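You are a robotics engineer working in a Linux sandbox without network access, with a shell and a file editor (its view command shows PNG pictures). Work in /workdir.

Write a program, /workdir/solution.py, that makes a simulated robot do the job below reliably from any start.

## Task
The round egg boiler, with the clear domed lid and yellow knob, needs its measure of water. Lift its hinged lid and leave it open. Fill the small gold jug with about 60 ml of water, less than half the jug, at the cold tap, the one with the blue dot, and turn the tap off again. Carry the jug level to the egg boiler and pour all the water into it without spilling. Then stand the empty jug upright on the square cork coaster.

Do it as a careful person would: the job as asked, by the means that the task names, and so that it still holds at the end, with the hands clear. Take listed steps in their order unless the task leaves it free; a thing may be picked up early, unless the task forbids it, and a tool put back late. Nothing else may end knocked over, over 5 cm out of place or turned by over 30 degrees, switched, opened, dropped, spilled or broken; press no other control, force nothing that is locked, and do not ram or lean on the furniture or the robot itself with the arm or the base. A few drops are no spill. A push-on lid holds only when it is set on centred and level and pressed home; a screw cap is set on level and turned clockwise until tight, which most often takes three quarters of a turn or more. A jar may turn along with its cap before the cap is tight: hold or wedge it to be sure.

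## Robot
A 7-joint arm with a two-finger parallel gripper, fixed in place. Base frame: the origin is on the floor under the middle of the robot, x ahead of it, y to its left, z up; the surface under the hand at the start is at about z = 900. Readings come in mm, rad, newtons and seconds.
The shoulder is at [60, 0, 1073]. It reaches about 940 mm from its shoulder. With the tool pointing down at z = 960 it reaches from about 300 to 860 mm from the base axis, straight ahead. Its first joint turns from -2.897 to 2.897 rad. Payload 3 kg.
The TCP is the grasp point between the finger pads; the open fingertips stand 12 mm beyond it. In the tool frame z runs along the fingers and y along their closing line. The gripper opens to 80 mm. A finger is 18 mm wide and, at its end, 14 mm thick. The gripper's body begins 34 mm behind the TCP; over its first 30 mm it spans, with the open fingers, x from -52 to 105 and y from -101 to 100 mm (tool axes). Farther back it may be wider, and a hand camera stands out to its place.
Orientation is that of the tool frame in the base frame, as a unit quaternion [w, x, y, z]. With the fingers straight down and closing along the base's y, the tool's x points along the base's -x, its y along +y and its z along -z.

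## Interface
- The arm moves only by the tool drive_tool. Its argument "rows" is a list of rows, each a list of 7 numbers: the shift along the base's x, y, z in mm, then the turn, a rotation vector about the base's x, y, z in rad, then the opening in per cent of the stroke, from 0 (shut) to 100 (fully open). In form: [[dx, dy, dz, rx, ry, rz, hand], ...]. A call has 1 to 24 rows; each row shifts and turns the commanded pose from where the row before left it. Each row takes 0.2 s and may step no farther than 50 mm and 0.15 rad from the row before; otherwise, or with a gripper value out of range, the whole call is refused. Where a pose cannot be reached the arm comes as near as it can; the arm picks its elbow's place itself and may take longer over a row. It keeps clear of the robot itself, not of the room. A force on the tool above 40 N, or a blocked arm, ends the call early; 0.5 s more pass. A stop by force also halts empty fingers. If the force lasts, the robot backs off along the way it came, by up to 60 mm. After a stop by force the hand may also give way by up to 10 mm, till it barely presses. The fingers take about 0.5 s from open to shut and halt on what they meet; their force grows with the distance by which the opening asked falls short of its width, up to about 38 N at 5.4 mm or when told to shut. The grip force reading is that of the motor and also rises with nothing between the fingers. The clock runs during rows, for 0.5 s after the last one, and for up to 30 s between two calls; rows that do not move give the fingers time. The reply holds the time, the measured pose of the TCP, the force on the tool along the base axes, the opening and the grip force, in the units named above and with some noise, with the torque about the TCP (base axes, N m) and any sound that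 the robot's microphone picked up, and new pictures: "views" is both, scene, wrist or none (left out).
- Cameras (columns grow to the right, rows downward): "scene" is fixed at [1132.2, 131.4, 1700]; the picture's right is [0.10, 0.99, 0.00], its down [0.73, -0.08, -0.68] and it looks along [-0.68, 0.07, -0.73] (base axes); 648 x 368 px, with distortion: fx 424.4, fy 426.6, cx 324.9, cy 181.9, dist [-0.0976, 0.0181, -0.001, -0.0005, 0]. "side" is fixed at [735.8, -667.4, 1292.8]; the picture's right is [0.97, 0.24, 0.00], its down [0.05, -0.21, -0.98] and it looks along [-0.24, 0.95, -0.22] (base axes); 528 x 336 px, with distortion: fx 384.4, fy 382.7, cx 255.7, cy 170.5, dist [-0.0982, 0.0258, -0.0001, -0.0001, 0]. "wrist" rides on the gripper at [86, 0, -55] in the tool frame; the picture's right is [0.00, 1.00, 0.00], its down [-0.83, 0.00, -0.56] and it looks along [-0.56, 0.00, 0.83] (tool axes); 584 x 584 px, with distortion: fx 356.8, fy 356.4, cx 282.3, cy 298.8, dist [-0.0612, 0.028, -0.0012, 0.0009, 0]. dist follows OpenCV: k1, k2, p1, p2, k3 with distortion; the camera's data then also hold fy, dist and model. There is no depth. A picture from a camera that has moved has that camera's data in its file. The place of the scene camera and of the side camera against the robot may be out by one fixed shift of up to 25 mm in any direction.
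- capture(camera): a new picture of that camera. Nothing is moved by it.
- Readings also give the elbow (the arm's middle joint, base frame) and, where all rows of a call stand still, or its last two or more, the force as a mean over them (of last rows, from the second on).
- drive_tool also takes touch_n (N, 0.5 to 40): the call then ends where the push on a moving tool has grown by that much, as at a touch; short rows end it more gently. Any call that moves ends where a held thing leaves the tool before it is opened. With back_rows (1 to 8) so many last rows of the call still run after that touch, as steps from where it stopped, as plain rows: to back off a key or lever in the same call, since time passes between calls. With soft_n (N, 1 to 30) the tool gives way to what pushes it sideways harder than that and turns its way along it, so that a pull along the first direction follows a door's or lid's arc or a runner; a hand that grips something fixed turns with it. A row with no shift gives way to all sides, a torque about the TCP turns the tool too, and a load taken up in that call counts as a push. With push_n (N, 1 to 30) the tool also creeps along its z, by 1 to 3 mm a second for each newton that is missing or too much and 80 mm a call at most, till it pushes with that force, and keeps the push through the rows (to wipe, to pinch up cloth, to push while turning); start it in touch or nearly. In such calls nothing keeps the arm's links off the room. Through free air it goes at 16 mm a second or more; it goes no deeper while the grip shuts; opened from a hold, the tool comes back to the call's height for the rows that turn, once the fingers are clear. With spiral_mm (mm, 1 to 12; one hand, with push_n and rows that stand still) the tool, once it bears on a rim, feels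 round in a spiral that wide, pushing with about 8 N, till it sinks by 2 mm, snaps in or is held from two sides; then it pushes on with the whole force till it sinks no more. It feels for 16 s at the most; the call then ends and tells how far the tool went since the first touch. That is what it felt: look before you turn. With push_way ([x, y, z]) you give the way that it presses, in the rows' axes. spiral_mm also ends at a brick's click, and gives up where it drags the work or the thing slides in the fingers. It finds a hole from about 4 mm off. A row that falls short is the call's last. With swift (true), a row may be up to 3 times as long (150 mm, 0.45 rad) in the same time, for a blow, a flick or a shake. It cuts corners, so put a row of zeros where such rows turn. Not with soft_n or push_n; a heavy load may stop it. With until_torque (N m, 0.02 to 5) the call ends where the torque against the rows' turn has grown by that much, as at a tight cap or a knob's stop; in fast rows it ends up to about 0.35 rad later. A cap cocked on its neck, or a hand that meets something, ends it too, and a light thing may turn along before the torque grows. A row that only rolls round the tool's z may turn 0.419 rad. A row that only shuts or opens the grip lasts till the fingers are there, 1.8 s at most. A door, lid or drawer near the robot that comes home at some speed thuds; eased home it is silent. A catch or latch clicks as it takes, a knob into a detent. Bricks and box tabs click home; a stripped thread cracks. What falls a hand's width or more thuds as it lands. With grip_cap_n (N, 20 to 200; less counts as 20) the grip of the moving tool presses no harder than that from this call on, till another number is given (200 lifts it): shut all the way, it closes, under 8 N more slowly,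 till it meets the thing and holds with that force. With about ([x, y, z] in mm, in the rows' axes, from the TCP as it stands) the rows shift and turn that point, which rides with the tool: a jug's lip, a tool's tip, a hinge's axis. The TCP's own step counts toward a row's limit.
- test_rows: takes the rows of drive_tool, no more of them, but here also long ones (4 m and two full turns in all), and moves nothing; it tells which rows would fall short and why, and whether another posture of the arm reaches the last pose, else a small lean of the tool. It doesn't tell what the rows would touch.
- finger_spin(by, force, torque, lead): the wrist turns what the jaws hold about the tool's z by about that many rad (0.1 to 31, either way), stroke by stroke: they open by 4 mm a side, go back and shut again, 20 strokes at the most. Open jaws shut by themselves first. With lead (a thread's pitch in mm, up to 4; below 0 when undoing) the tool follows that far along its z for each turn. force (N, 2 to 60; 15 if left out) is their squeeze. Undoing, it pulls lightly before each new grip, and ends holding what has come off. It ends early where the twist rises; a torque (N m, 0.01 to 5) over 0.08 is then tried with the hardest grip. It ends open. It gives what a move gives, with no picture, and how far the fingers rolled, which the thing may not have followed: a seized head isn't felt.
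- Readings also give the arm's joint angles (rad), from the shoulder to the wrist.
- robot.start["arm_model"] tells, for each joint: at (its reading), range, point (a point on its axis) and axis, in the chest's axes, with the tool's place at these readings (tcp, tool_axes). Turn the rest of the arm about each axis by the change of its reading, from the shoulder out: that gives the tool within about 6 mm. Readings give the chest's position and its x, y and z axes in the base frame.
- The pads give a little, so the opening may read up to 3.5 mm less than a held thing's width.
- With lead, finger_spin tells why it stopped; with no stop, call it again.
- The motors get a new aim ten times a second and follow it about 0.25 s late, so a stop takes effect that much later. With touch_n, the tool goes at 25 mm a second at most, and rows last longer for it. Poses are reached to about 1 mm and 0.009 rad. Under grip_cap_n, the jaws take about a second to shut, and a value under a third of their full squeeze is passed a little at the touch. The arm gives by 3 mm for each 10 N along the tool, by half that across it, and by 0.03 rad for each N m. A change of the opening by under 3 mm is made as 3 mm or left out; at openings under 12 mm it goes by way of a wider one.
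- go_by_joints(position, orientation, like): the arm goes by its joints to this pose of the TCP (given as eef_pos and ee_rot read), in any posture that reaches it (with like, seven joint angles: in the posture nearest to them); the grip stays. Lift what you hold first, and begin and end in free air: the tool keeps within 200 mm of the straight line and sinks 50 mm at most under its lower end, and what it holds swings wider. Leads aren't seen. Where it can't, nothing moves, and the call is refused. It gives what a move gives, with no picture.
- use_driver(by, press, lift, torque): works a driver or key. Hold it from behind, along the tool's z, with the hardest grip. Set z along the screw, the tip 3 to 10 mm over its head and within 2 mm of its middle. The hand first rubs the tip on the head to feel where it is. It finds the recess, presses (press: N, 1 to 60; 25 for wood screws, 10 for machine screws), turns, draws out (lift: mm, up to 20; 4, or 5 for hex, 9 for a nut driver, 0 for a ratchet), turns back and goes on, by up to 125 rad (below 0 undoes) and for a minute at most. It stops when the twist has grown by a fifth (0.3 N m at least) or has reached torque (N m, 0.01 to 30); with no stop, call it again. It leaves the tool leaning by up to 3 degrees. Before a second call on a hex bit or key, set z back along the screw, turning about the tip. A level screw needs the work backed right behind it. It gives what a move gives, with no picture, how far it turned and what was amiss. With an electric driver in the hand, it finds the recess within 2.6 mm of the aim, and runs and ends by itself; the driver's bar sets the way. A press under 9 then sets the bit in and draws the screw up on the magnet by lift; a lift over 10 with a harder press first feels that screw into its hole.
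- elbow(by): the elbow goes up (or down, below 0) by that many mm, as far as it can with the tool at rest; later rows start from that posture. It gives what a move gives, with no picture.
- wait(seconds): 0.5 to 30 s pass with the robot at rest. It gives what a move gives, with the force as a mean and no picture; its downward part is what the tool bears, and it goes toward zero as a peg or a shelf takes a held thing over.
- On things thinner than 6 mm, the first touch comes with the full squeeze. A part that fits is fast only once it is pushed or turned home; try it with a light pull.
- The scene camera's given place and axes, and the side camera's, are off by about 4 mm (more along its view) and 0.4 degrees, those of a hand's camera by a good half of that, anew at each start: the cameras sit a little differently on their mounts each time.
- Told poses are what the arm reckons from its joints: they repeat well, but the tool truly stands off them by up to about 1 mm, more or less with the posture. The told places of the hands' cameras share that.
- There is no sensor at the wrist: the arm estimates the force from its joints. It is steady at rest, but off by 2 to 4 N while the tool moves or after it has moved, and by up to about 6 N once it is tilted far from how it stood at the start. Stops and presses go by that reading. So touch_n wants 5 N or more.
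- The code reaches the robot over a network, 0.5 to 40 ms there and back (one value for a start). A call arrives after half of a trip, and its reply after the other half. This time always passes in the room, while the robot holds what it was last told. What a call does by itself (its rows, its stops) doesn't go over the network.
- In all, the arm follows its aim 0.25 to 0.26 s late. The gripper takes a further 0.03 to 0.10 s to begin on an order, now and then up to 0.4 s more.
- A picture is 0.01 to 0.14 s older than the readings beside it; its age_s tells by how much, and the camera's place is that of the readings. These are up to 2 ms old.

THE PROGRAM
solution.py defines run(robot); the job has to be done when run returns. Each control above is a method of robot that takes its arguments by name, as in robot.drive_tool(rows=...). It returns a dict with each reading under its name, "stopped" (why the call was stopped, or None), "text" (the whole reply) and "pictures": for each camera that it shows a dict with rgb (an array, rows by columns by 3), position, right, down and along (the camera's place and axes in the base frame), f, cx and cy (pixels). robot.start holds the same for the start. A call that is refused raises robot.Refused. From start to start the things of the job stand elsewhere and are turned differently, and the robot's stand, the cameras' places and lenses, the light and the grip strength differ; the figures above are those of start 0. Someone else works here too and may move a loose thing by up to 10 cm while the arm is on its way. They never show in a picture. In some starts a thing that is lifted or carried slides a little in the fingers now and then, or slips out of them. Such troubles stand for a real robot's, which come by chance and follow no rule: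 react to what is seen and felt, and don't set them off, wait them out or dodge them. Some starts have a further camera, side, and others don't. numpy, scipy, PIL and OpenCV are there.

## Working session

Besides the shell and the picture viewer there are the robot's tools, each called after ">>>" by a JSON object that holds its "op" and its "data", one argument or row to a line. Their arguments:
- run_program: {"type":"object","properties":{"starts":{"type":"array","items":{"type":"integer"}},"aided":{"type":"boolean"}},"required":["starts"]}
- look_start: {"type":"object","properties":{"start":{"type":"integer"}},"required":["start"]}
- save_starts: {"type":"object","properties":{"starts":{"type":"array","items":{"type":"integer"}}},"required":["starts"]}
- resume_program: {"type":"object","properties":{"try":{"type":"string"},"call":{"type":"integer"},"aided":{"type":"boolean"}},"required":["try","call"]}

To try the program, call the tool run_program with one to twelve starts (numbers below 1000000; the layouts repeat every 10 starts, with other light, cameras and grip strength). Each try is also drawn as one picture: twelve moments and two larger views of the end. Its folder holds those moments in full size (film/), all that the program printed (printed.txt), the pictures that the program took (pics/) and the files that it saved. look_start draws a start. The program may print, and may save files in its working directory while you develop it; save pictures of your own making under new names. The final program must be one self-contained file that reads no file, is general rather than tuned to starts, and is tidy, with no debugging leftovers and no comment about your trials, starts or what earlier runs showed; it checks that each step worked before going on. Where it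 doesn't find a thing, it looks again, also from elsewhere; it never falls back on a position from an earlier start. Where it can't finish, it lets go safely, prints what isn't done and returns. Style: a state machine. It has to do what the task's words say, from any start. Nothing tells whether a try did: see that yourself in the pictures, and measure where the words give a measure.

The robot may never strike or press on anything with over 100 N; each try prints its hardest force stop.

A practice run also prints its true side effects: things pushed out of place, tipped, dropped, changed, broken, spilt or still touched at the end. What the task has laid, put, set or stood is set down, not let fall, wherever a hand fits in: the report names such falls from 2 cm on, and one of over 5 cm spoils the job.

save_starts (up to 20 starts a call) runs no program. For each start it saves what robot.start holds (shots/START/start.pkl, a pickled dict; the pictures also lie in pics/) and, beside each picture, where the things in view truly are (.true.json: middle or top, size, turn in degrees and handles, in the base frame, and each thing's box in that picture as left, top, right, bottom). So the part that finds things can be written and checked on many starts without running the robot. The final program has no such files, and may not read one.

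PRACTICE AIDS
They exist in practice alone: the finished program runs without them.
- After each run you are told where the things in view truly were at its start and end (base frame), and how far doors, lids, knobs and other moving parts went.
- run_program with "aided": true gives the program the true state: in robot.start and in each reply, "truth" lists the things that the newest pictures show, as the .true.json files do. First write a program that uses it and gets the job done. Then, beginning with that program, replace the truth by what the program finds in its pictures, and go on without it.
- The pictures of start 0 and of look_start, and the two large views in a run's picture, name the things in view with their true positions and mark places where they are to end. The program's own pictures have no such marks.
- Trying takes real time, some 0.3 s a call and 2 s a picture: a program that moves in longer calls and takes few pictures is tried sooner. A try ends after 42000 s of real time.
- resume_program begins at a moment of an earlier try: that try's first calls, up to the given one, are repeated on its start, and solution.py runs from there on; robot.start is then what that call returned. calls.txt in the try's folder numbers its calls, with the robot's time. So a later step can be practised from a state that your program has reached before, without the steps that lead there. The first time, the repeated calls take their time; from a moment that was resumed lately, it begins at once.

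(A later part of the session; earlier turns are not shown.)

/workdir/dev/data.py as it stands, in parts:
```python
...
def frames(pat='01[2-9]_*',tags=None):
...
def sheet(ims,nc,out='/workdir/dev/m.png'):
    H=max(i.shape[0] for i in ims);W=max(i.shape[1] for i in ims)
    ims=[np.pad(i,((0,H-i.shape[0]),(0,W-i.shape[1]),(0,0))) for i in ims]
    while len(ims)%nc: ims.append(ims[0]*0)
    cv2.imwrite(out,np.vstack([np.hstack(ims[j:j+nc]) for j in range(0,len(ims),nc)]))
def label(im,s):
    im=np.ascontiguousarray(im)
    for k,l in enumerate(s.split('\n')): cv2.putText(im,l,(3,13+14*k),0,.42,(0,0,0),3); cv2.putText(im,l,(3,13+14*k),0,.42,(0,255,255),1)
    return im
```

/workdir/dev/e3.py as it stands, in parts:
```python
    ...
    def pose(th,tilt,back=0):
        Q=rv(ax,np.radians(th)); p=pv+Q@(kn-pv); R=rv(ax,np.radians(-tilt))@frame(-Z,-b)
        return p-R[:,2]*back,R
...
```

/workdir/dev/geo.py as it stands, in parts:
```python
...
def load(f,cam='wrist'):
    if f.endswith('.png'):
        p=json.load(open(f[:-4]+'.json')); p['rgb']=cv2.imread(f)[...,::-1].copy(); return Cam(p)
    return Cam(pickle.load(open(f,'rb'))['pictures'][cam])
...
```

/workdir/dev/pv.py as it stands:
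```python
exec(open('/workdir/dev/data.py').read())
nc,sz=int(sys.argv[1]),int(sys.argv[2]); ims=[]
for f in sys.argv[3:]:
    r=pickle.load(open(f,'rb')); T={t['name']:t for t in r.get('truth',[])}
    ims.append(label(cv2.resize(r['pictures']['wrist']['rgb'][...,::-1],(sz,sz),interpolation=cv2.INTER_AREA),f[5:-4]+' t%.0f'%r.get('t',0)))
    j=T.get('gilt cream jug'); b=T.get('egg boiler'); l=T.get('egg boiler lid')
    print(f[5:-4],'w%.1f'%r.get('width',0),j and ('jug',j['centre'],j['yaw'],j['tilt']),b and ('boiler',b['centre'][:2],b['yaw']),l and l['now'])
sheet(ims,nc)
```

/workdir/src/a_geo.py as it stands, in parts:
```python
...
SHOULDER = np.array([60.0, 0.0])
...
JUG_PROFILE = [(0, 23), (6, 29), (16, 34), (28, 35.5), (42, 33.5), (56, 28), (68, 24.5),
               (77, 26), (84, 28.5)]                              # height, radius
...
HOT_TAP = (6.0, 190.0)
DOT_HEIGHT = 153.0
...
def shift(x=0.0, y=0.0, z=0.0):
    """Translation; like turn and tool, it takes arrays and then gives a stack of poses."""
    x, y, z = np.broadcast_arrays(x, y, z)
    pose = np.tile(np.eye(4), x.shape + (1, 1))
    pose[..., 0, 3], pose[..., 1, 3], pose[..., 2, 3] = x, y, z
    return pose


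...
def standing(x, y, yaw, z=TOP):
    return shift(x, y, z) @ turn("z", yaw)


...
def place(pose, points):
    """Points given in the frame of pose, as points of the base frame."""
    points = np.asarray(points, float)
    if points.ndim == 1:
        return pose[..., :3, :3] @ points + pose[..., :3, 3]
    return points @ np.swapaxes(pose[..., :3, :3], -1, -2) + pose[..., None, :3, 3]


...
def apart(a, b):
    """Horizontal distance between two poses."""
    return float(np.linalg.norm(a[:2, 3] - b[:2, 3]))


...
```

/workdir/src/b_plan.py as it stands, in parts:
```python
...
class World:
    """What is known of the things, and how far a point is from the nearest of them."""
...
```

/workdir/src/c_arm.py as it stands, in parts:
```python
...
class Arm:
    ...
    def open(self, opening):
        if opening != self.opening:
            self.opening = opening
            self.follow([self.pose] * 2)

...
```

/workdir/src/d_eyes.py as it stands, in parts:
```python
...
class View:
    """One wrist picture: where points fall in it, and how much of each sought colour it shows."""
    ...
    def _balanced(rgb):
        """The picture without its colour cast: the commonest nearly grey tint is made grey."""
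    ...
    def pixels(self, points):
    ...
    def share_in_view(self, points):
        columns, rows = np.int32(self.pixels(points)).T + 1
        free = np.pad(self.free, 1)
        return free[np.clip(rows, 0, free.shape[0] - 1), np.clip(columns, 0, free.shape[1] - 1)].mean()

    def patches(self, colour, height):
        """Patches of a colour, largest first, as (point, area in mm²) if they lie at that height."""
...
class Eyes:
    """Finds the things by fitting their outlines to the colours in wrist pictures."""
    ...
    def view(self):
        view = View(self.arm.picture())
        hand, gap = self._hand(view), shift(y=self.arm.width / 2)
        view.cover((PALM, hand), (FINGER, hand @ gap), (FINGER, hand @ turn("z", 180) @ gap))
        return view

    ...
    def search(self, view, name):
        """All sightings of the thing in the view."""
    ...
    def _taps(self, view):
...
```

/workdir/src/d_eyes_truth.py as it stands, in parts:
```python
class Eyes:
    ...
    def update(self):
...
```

```bash
cd /workdir && python3 dev/pv.py 4 380 runs/027_start46/00[0-6]_survey.pkl runs/027_start46/03[6-9]_find.pkl runs/027_start46/010_survey.pkl >/dev/null; cp dev/m.png dev/m1.png; python3 dev/pv.py 4 380 runs/027_start44/00[0-9]_survey.pkl runs/027_start44/021_survey.pkl runs/027_start44/022_find.pkl > /dev/null; cat dev/data.py
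```

```text
import sys,glob,pickle,json,os; sys.path.insert(0,'/workdir/dev')
import numpy as np, cv2
exec(open('/workdir/src/a_geo.py').read()+open('/workdir/src/b_plan.py').read())
np.set_printoptions(precision=2,suppress=True,linewidth=200)
def poses(T):
    w={}
    if 'gilt cream jug' in T:
        j=T['gilt cream jug']; w['jug']=standing(*j['centre'][:2],j['yaw']+180,j['foot_top_z'][0])@shift(17.5); w['tilt']=j['tilt']
    if 'egg boiler lid' in T:
        l=T['egg boiler lid']; w['boiler']=standing(*l['pivot'][:2],heading(np.array(l['axis']))-90)@shift(-90); w['lid']=l['now']
    if 'cork coaster' in T:
        c=T['cork coaster']; w['coaster']=standing(*c['centre'][:2],c['yaw'],c['foot_top_z'][0])
    if 'cold tap' in T:
        t=T['cold tap']; w['taps']=standing(*t['pivot'][:2],45*round((heading(np.subtract(t['pivot'],t['handles'][0]))-t['now'])/45)); w['lever']=t['now']
    return w
def frames(pat='01[2-9]_*',tags=None):
    for d in sorted(glob.glob('/workdir/runs/'+pat)):
        T={}
        for f in sorted(glob.glob(d+'/[0-9][0-9][0-9]_*.pkl')):
            r=pickle.load(open(f,'rb'))
            if 'tag' not in r: continue
            for t in r.get('truth',[]): T[t['name']]=t
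            if 'wrist' not in r['pictures'] or (tags and r['tag'] not in tags): continue
            yield f[14:-4], r['pictures']['wrist'], poses(T), {t['name'] for t in r.get('truth',[])}, r
def shots():
    from lay import truth
    for i in sorted(int(x) for x in os.listdir('/workdir/shots')):
        s=pickle.load(open(f'/workdir/shots/{i}/start.pkl','rb'))
        seen={t['name'] for t in json.load(open(f'/workdir/shots/{i}/pics/000_wrist.true.json'))['things']}
        yield f'shot{i}', s['pictures']['wrist'], poses(truth(i)), seen, s
def sheet(ims,nc,out='/workdir/dev/m.png'):
    H=max(i.shape[0] for i in ims);W=max(i.shape[1] for i in ims)
    ims=[np.pad(i,((0,H-i.shape[0]),(0,W-i.shape[1]),(0,0))) for i in ims]
    while len(ims)%nc: ims.append(ims[0]*0)
    cv2.imwrite(out,np.vstack([np.hstack(ims[j:j+nc]) for j in range(0,len(ims),nc)]))
def label(im,s):
    im=np.ascontiguousarray(im)
    for k,l in enumerate(s.split('\n')): cv2.putText(im,l,(3,13+14*k),0,.42,(0,0,0),3); cv2.putText(im,l,(3,13+14*k),0,.42,(0,255,255),1)
    return im
```

View /workdir/dev/m1.png

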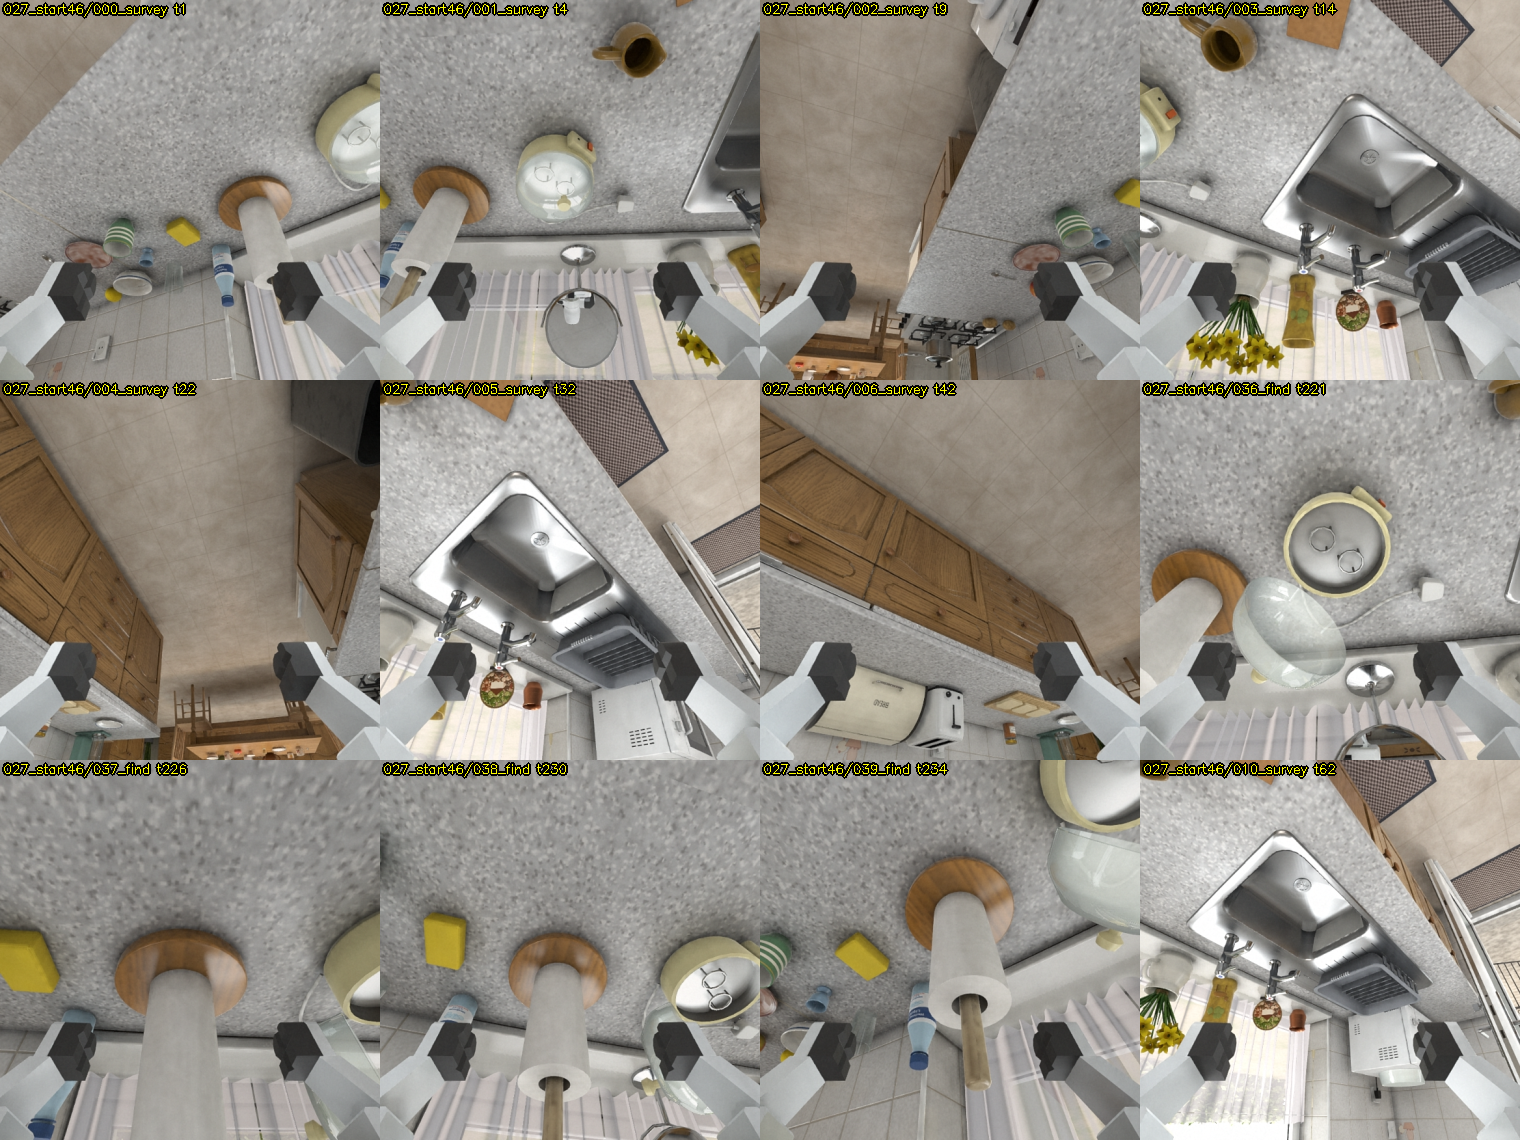

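View /workdir/dev/m.png

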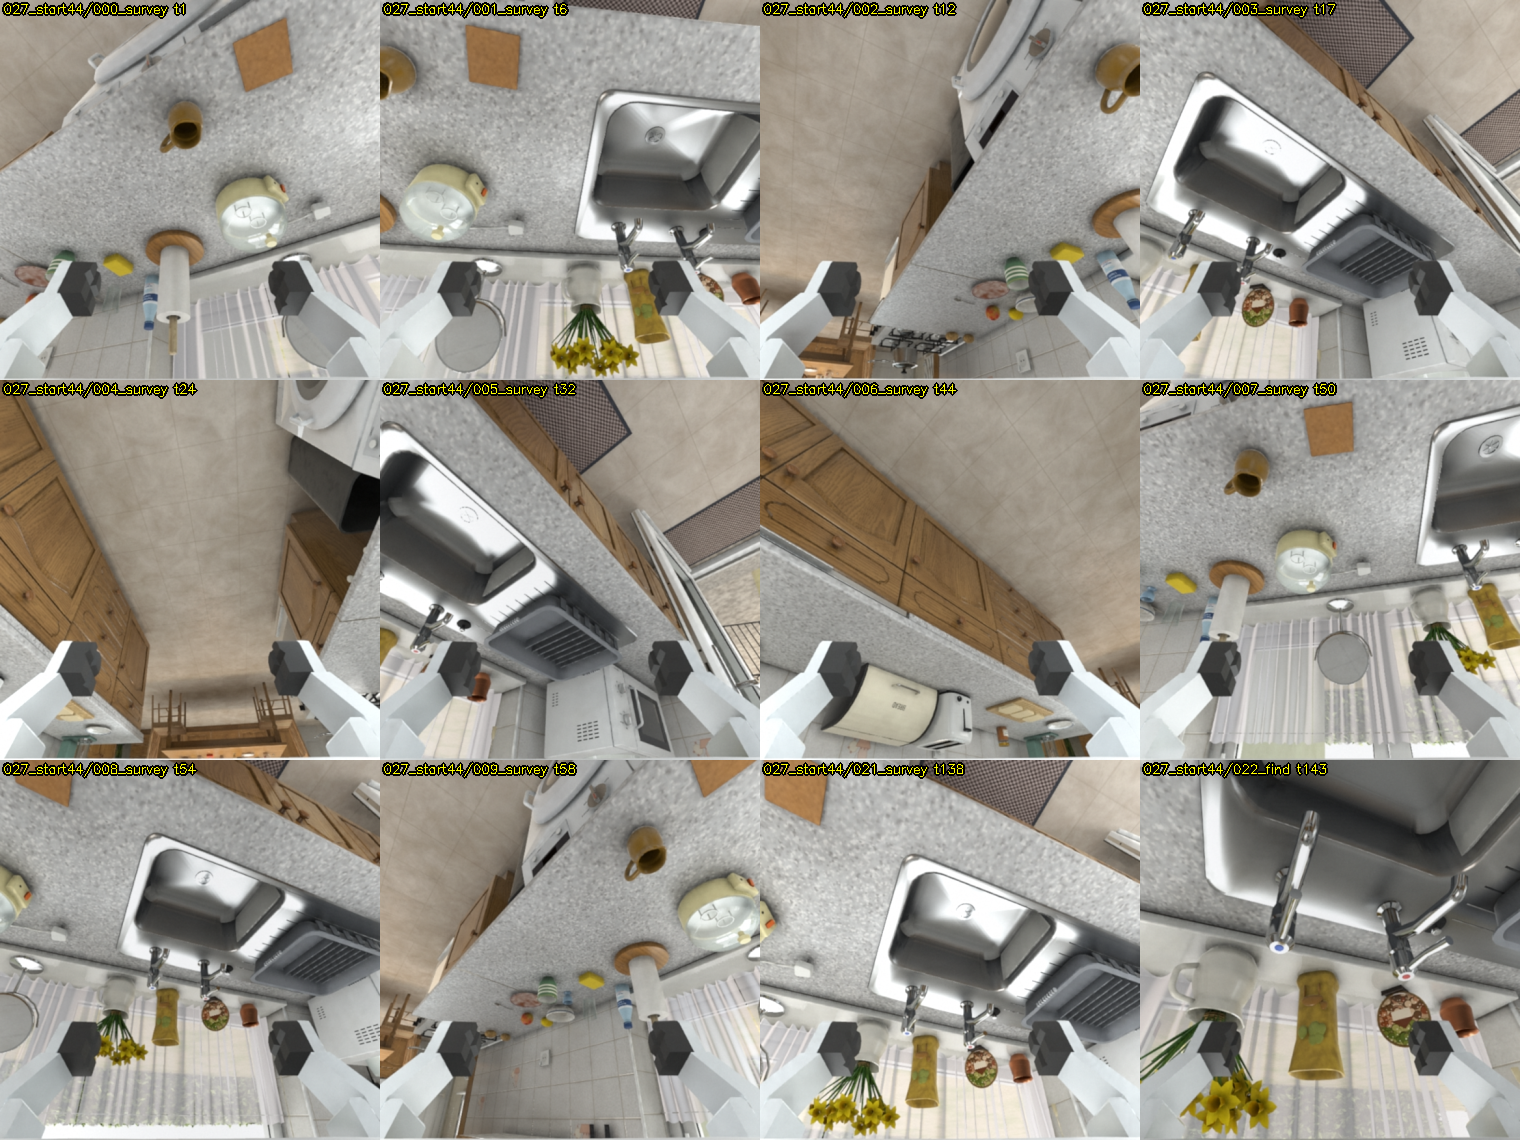

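```bash
cd /workdir && cat > dev/td.py <<'EOF'
exec(open('/workdir/dev/data.py').read()+open('/workdir/src/c_arm.py').read()+open('/workdir/src/d_eyes.py').read())
ims=[]
for d in sorted(glob.glob('/workdir/runs/02[07]_*')):
    W=None
    fr=list(frames(d[14:],('survey','find')))
    W=[f[2] for f in fr if 'taps' in f[2]][-1]['taps']
    k=0
    for name,pic,w,seen,r in fr:
        if r['tag']!='survey': continue
        v=View(pic); pts=place(W,[(0,0,DOT_HEIGHT),(*HOT_TAP,DOT_HEIGHT)]); px=v.pixels(pts)
        if (px>15).all() and (px<569).all():
            k+=1
            if k>2: break
            rgb=View._balanced(pic['rgb'].astype(np.float32))
            cs=[cv2.resize(np.uint8(np.clip(rgb[int(y)-12:int(y)+12,int(x)-12:int(x)+12,::-1],0,255)),(120,120),interpolation=cv2.INTER_NEAREST) for x,y in px]
            e=Eyes.__new__(Eyes)
            ims.append(label(np.hstack(cs),name[4:-7]+' d%.0f '%np.linalg.norm(pts[0]-v.pose[:3,3])+str(len(e._taps(v)))))
sheet(ims,6)
EOF
python3 dev/td.py
```

```text
(no output)
```

View /workdir/dev/m.png

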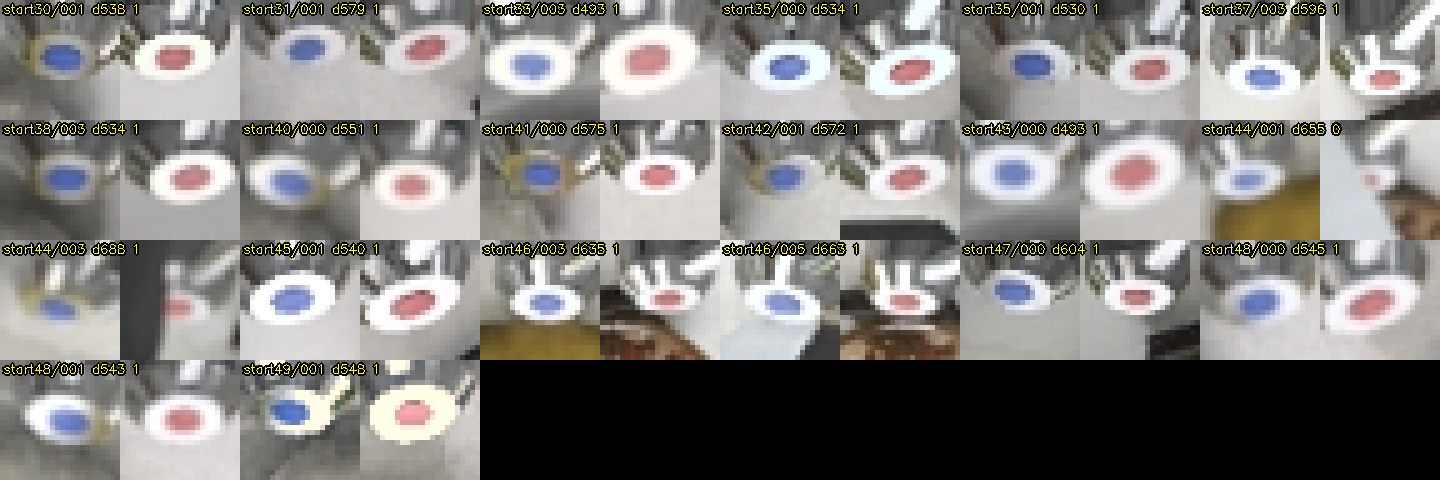

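```bash
cd /workdir && cat > dev/te.py <<'EOF'
exec(open('/workdir/dev/data.py').read()+open('/workdir/src/c_arm.py').read()+open('/workdir/src/d_eyes.py').read())
class A: pass
for d in sorted(glob.glob('/workdir/runs/'+sys.argv[1])):
    fr=list(frames(d[14:]))
    if not fr: continue
    T={}
    for f in fr[::-1]: T.update({k:v for k,v in f[2].items()})
    if 'coaster' not in T: T['coaster']=standing(143,354,155)
    out={}
    for name,pic,w,seen,r in fr:
        if r['tag']!='survey' or int(name.split('/')[1][:3])>21: continue
        e=Eyes.__new__(Eyes); e.world=World(); e.arm=A(); e.arm.width=80; e.arm.picture=lambda: pic
        w_,x,y,z=r['ee_rot'] if 'ee_rot' in r else (1,0,0,0)
        hand=shift(*r['eef_pos']); hand[:3,:3]=Rotation.from_quat([x,y,z,w_]).as_matrix()
        e.mount=np.linalg.inv(hand)@View(pic).pose
        v=e.view()
        for n in ('taps','boiler','jug','coaster'):
            for s in e.search(v,n):
                ok=apart(s.pose,T[n])<25
                out.setdefault(n,[]).append(('' if ok else 'FALSE')+'%s:%.2f'%(name.split('/')[1][1:3],s.match))
    print(d[14:],' | '.join(n+' '+' '.join(v) for n,v in out.items()),flush=True)
EOF
(OMP_NUM_THREADS=1 python3 dev/te.py '020_*' > dev/o1.txt 2>&1 &) ; OMP_NUM_THREADS=1 python3 dev/te.py '027_*'; cat dev/o1.txt
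```

```text
Traceback (most recent call last):
  File "/workdir/dev/te.py", line 14, in <module>
    hand=shift(*r['eef_pos']); hand[:3,:3]=Rotation.from_quat([x,y,z,w_]).as_matrix()
                ~^^^^^^^^^^^
KeyError: 'eef_pos'Traceback (most recent call last):
  File "/workdir/dev/te.py", line 14, in <module>
    hand=shift(*r['eef_pos']); hand[:3,:3]=Rotation.from_quat([x,y,z,w_]).as_matrix()
                ~^^^^^^^^^^^
KeyError: 'eef_pos'
```

```bash
cd /workdir && python3 - <<'EOF'
s=open('dev/te.py').read()
a=s.index("        w_,x,y,z"); b=s.index("        v=e.view()")
s=s[:a]+"        e.mount=MOUNT\n"+s[b:]
s=s.replace("class A: pass","""class A: pass
s0=pickle.load(open('/workdir/shots/0/start.pkl','rb')); w_,x,y,z=s0['ee_rot']; hand=shift(*s0['eef_pos']); hand[:3,:3]=Rotation.from_quat([x,y,z,w_]).as_matrix(); MOUNT=np.linalg.inv(hand)@View(s0['pictures']['wrist']).pose""")
open('dev/te.py','w').write(s)
EOF
(OMP_NUM_THREADS=1 python3 dev/te.py '020_*' > dev/o1.txt 2>&1 &) ; OMP_NUM_THREADS=1 python3 dev/te.py '027_*'; cat dev/o1.txt
```

```text
027_start40 taps 00:0.98 | boiler 02:0.94 | jug 02:0.94 | coaster 02:0.96 FALSE02:0.62
027_start41 taps 00:0.93 | coaster 00:0.97 01:0.95 | boiler 01:0.92 | jug 01:0.89
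027_start42 boiler 00:0.97 00:0.97 01:0.96 01:0.97 | jug 00:0.90 | coaster 00:0.95 01:0.96 | taps 01:0.97
027_start43 taps 00:0.95 | boiler 00:0.97 00:0.96 02:0.95 02:0.95 | jug 02:0.89 | coaster 02:0.94
027_start44 boiler 00:0.96 00:0.96 01:0.94 01:0.93 07:0.94 07:0.94 09:0.96 09:0.96 13:0.97 14:0.93 20:0.95 20:0.95 | jug 00:0.90 02:0.91 07:0.92 09:0.90 FALSE11:0.62 13:0.88 20:0.91 | coaster 00:0.94 01:0.95 FALSE01:0.67 FALSE02:0.60 07:0.95 13:0.94 14:0.95 20:0.95 21:0.96 | taps 21:0.97
027_start45 boiler 00:0.97 00:0.98 01:0.98 | jug 00:0.93 | coaster 00:0.94 01:0.96 | taps 01:0.98
027_start46 boiler 01:0.94 07:0.95 07:0.95 08:0.93 | jug 01:0.90 03:0.90 07:0.95 08:0.90 | taps 03:1.00 08:0.94 | coaster FALSE09:0.62
027_start47 taps 00:1.00 | coaster 00:0.96 02:0.97 | boiler 02:0.94 02:0.95 | jug 02:0.94
027_start48 taps 00:0.95 01:0.92 | boiler 00:0.94 00:0.94 02:0.92 02:0.92 | coaster 00:0.93 02:0.94 | jug 02:0.89
027_start49 boiler 00:0.94 | jug 00:0.88 | coaster 00:0.93 FALSE01:0.63 | taps 01:0.95
020_start30 boiler 00:0.93 | jug 00:0.92 | coaster 00:0.96 | taps 01:0.92
020_start31 boiler 00:0.92 01:0.92 | jug 00:0.90 01:0.88 | coaster 00:0.95 01:0.94 FALSE01:0.61 | taps 01:0.91
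020_start33 jug 00:0.87 01:0.90 | coaster 00:0.92 01:0.95 | boiler 01:0.96 01:0.96 03:0.97 03:0.96 | taps 03:0.98
020_start35 taps 00:0.94 01:0.97 | coaster 00:0.97 02:0.96 | boiler 02:0.96 02:0.96 | jug 02:0.94
020_start37 jug 00:0.92 01:0.93 | boiler 01:0.95 01:0.94 | coaster 01:0.98 03:0.98 | taps 03:0.90
020_start38 jug 00:0.90 01:0.91 | coaster 00:0.95 01:0.95 | boiler 01:0.94 01:0.94 | taps 03:0.99
```

```bash
cd /workdir && cat > dev/tf.py <<'EOF'
exec(open('/workdir/dev/data.py').read()+open('/workdir/src/c_arm.py').read()+open('/workdir/src/d_eyes.py').read())
class A: pass
s0=pickle.load(open('/workdir/shots/0/start.pkl','rb')); w_,x,y,z=s0['ee_rot']; hand=shift(*s0['eef_pos']); hand[:3,:3]=Rotation.from_quat([x,y,z,w_]).as_matrix(); MOUNT=np.linalg.inv(hand)@View(s0['pictures']['wrist']).pose
for d in ('027_start44','027_start46'):
  fr=list(frames(d)); W=[f[2] for f in fr if 'taps' in f[2]][-1]['taps']
  pts=place(W,[(0,0,DOT_HEIGHT),(*HOT_TAP,DOT_HEIGHT)]); print(pts, np.linalg.norm(pts[:,:2]-SHOULDER,axis=1))
  for name,pic,w,seen,r in fr[:22]:
    e=Eyes.__new__(Eyes); e.world=World(); e.arm=A(); e.arm.width=80; e.arm.picture=lambda: pic; e.mount=MOUNT
    v=e.view(); px=v.pixels(pts)
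    if not ((px>0)&(px<584)).all(1).any(): continue
    o=[]
    for c,p,q in zip(('blue','red'),pts,px):
        P=v.patches(c,DOT_HEIGHT); near=[(round(np.linalg.norm(a-p)),round(b)) for a,b in P if np.linalg.norm(a-p)<25]
        o.append((c,q.round(),v.share_in_view(p[None]),near,len(P)))
    print(name,o)
EOF
python3 dev/tf.py
```

```text
[[ 506.    789.   1053.  ]
 [ 375.89  927.59 1053.  ]] [906.33 979.91]
027_start44/001_survey [('blue', array([384., 415.]), np.float64(1.0), [(5, 28)], 1), ('red', array([488., 420.]), np.float64(0.0), [], 0)]
027_start44/003_survey [('blue', array([ 53., 396.]), np.float64(1.0), [(4, 32)], 1), ('red', array([159., 435.]), np.float64(0.0), [], 0)]
027_start44/005_survey [('blue', array([-66., 363.]), np.float64(0.0), [], 0), ('red', array([ 56., 416.]), np.float64(1.0), [(4, 19)], 1)]
027_start44/007_survey [('blue', array([522., 319.]), np.float64(1.0), [(8, 16)], 2), ('red', array([638., 307.]), np.float64(0.0), [], 1)]
027_start44/008_survey [('blue', array([236., 350.]), np.float64(1.0), [(5, 8)], 1), ('red', array([318., 366.]), np.float64(1.0), [], 0)]
027_start44/010_survey [('blue', array([-12., 306.]), np.float64(0.0), [], 0), ('red', array([ 91., 347.]), np.float64(1.0), [], 0)]
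027_start44/014_survey [('blue', array([399., 479.]), np.float64(1.0), [(5, 37)], 1), ('red', array([520., 485.]), np.float64(0.0), [], 0)]
027_start44/016_survey [('blue', array([ 12., 454.]), np.float64(1.0), [(3, 41)], 1), ('red', array([136., 501.]), np.float64(0.0), [], 0)]
027_start44/018_survey [('blue', array([-129.,  416.]), np.float64(0.0), [], 0), ('red', array([ 18., 479.]), np.float64(0.0), [], 0)]
027_start44/020_survey [('blue', array([565., 382.]), np.float64(1.0), [(8, 31)], 1), ('red', array([706., 367.]), np.float64(0.0), [], 0)]
027_start44/021_survey [('blue', array([227., 420.]), np.float64(1.0), [(3, 33)], 1), ('red', array([325., 441.]), np.float64(1.0), [(3, 22)], 1)]
[[ 294.    860.   1053.  ]
 [ 163.89  998.59 1053.  ]] [ 891.27 1003.98]
027_start46/003_survey [('blue', array([251., 418.]), np.float64(1.0), [(2, 37)], 1), ('red', array([336., 447.]), np.float64(1.0), [(2, 23)], 1)]
027_start46/005_survey [('blue', array([ 92., 399.]), np.float64(0.0), [], 0), ('red', array([182., 442.]), np.float64(1.0), [(2, 28)], 1)]
027_start46/008_survey [('blue', array([398., 340.]), np.float64(1.0), [(3, 21)], 1), ('red', array([476., 353.]), np.float64(1.0), [(6, 22)], 1)]
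027_start46/010_survey [('blue', array([123., 333.]), np.float64(1.0), [(3, 29)], 1), ('red', array([199., 367.]), np.float64(1.0), [(5, 5)], 1)]
027_start46/021_stream [('blue', array([180., 546.]), np.float64(0.0), [], 0), ('red', array([361., 557.]), np.float64(0.0), [], 0)]
```

```bash
cd /workdir && python3 - <<'EOF'
import numpy as np,glob
np.set_printoptions(precision=2,suppress=True,linewidth=220)
for f in sorted(glob.glob('runs/027_*/loads*.npy')):
    L=np.load(f); print(f[5:16],'dt',np.diff(L[:,0]).mean().round(2),'z',L[:,3]-L[0,3],' dxy',np.hypot(*np.diff(L[:,1:3],axis=0).T))
EOF
sed -n 1,200p runs/027_start46/calls.txt | cut -c1-170 | sed -n 88,110p
```

```text
027_start40 dt 1.01 z [ 0.    0.    0.07  0.01 -0.05 -0.12 -0.19 -0.27 -0.33]  dxy [0.07 0.11 0.01 0.   0.01 0.02 0.01 0.02]
027_start41 dt 1.01 z [ 0.   -0.03 -0.08 -0.11 -0.15 -0.18 -0.21 -0.29 -0.35 -0.4  -0.46]  dxy [0.04 0.01 0.02 0.02 0.02 0.   0.   0.01 0.02 0.02]
027_start42 dt 1.01 z [ 0.   -0.08 -0.13 -0.16 -0.23 -0.29 -0.34 -0.36 -0.41 -0.45]  dxy [0.07 0.01 0.01 0.03 0.02 0.   0.01 0.01 0.01]
027_start43 dt 1.02 z [ 0.   -0.03 -0.07 -0.12 -0.16 -0.21 -0.23 -0.26 -0.29 -0.34 -0.39 -0.46 -0.53]  dxy [0.04 0.03 0.01 0.04 0.01 0.01 0.02 0.02 0.02 0.02 0.   0.01]
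027_start44 dt 1.03 z [ 0.   -0.07 -0.14 -0.18 -0.25 -0.3  -0.36 -0.41 -0.47]  dxy [0.01 0.   0.02 0.01 0.01 0.01 0.02 0.02]
027_start45 dt 1.01 z [ 0.   -0.02 -0.08 -0.12 -0.17 -0.24 -0.27 -0.35 -0.41 -0.45]  dxy [0.08 0.04 0.02 0.04 0.02 0.01 0.03 0.01 0.02]
027_start46 dt 1.02 z [ 0.   -0.11 -0.19 -0.23 -0.32 -0.4 ]  dxy [0.04 0.02 0.   0.03 0.03]
027_start47 dt 1.01 z [ 0.   -0.04 -0.07 -0.16 -0.22 -0.29 -0.34 -0.41 -0.46]  dxy [0.09 0.03 0.02 0.02 0.02 0.01 0.02 0.02]
027_start48 dt 1.0 z [ 0.   -0.05 -0.13 -0.19 -0.23 -0.28 -0.33 -0.41]  dxy [0.   0.01 0.01 0.02 0.   0.02 0.01]
027_start49 dt 1.0 z [ 0.   -0.11 -0.17 -0.25 -0.32 -0.39]  dxy [0.03 0.02 0.02 0.   0.02]
88 140.7 s drive_tool
89 143.2 s drive_tool
90 145.2 s drive_tool
91 146.3 s drive_tool
92 148.4 s drive_tool
93 150.2 s drive_tool
94 152.0 s go_by_joints
95 152.0 s capture
96 154.0 s go_by_joints
97 154.0 s capture
98 158.1 s drive_tool
99 161.7 s go_by_joints
100 162.4 s drive_tool
101 162.4 s capture
102 163.6 s drive_tool
103 163.7 s capture
104 164.7 s drive_tool
105 164.7 s capture
106 165.8 s drive_tool
107 165.8 s capture
108 167.3 s drive_tool
109 167.3 s capture
110 168.8 s drive_tool
```

```bash
cd /workdir && cat > dev/tw.py <<'EOF'
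exec(open('/workdir/dev/data.py').read()+open('/workdir/src/c_arm.py').read()+open('/workdir/src/d_eyes.py').read())
ims=[]
H,R=np.array(JUG_PROFILE).T
vol=lambda h:(np.pi*(np.interp(np.arange(3,h,.1),H,R)-2)**2).sum()*.1/1000
print([(h,round(vol(h))) for h in (15,20,23,25,27,30,35,84)])
for d in sorted(glob.glob('/workdir/runs/'+sys.argv[1])):
    fr=list(frames(d[14:])); idx=[i for i,f in enumerate(fr) if f[4]['tag']=='take_jug']
    if not idx: continue
    name,pic,w,seen,r=fr[idx[-1]-5]; J=fr[idx[-1]-4][4]['world']['jug']
    v=View(pic); c=v.pixels(place(J,(0,0,50))); S=5; x0,y0=int(c[0])-48,int(c[1])-48
    im=np.uint8(255*(pic['rgb'][y0:y0+96,x0:x0+96,::-1]/255.)**.6); im=cv2.resize(im,None,fx=S,fy=S,interpolation=cv2.INTER_CUBIC)
    for h,col in ((15,(255,0,0)),(25,(0,255,0)),(35,(0,0,255))):
        a=np.linspace(0,2*np.pi,36); rr=np.interp(h,H,R)-2
        for p in v.pixels(place(J,np.c_[rr*np.cos(a),rr*np.sin(a),a*0+h])): cv2.circle(im,(int((p[0]-x0+.5)*S),int((p[1]-y0+.5)*S)),1,col,-1)
    ims.append(label(im,name))
sheet(ims,3)
EOF
python3 dev/tw.py '027_start4[0-57-9]'
```

```text
[(15, 30), (20, 47), (23, 57), (25, 63), (27, 70), (30, 81), (35, 98), (84, 208)]
```

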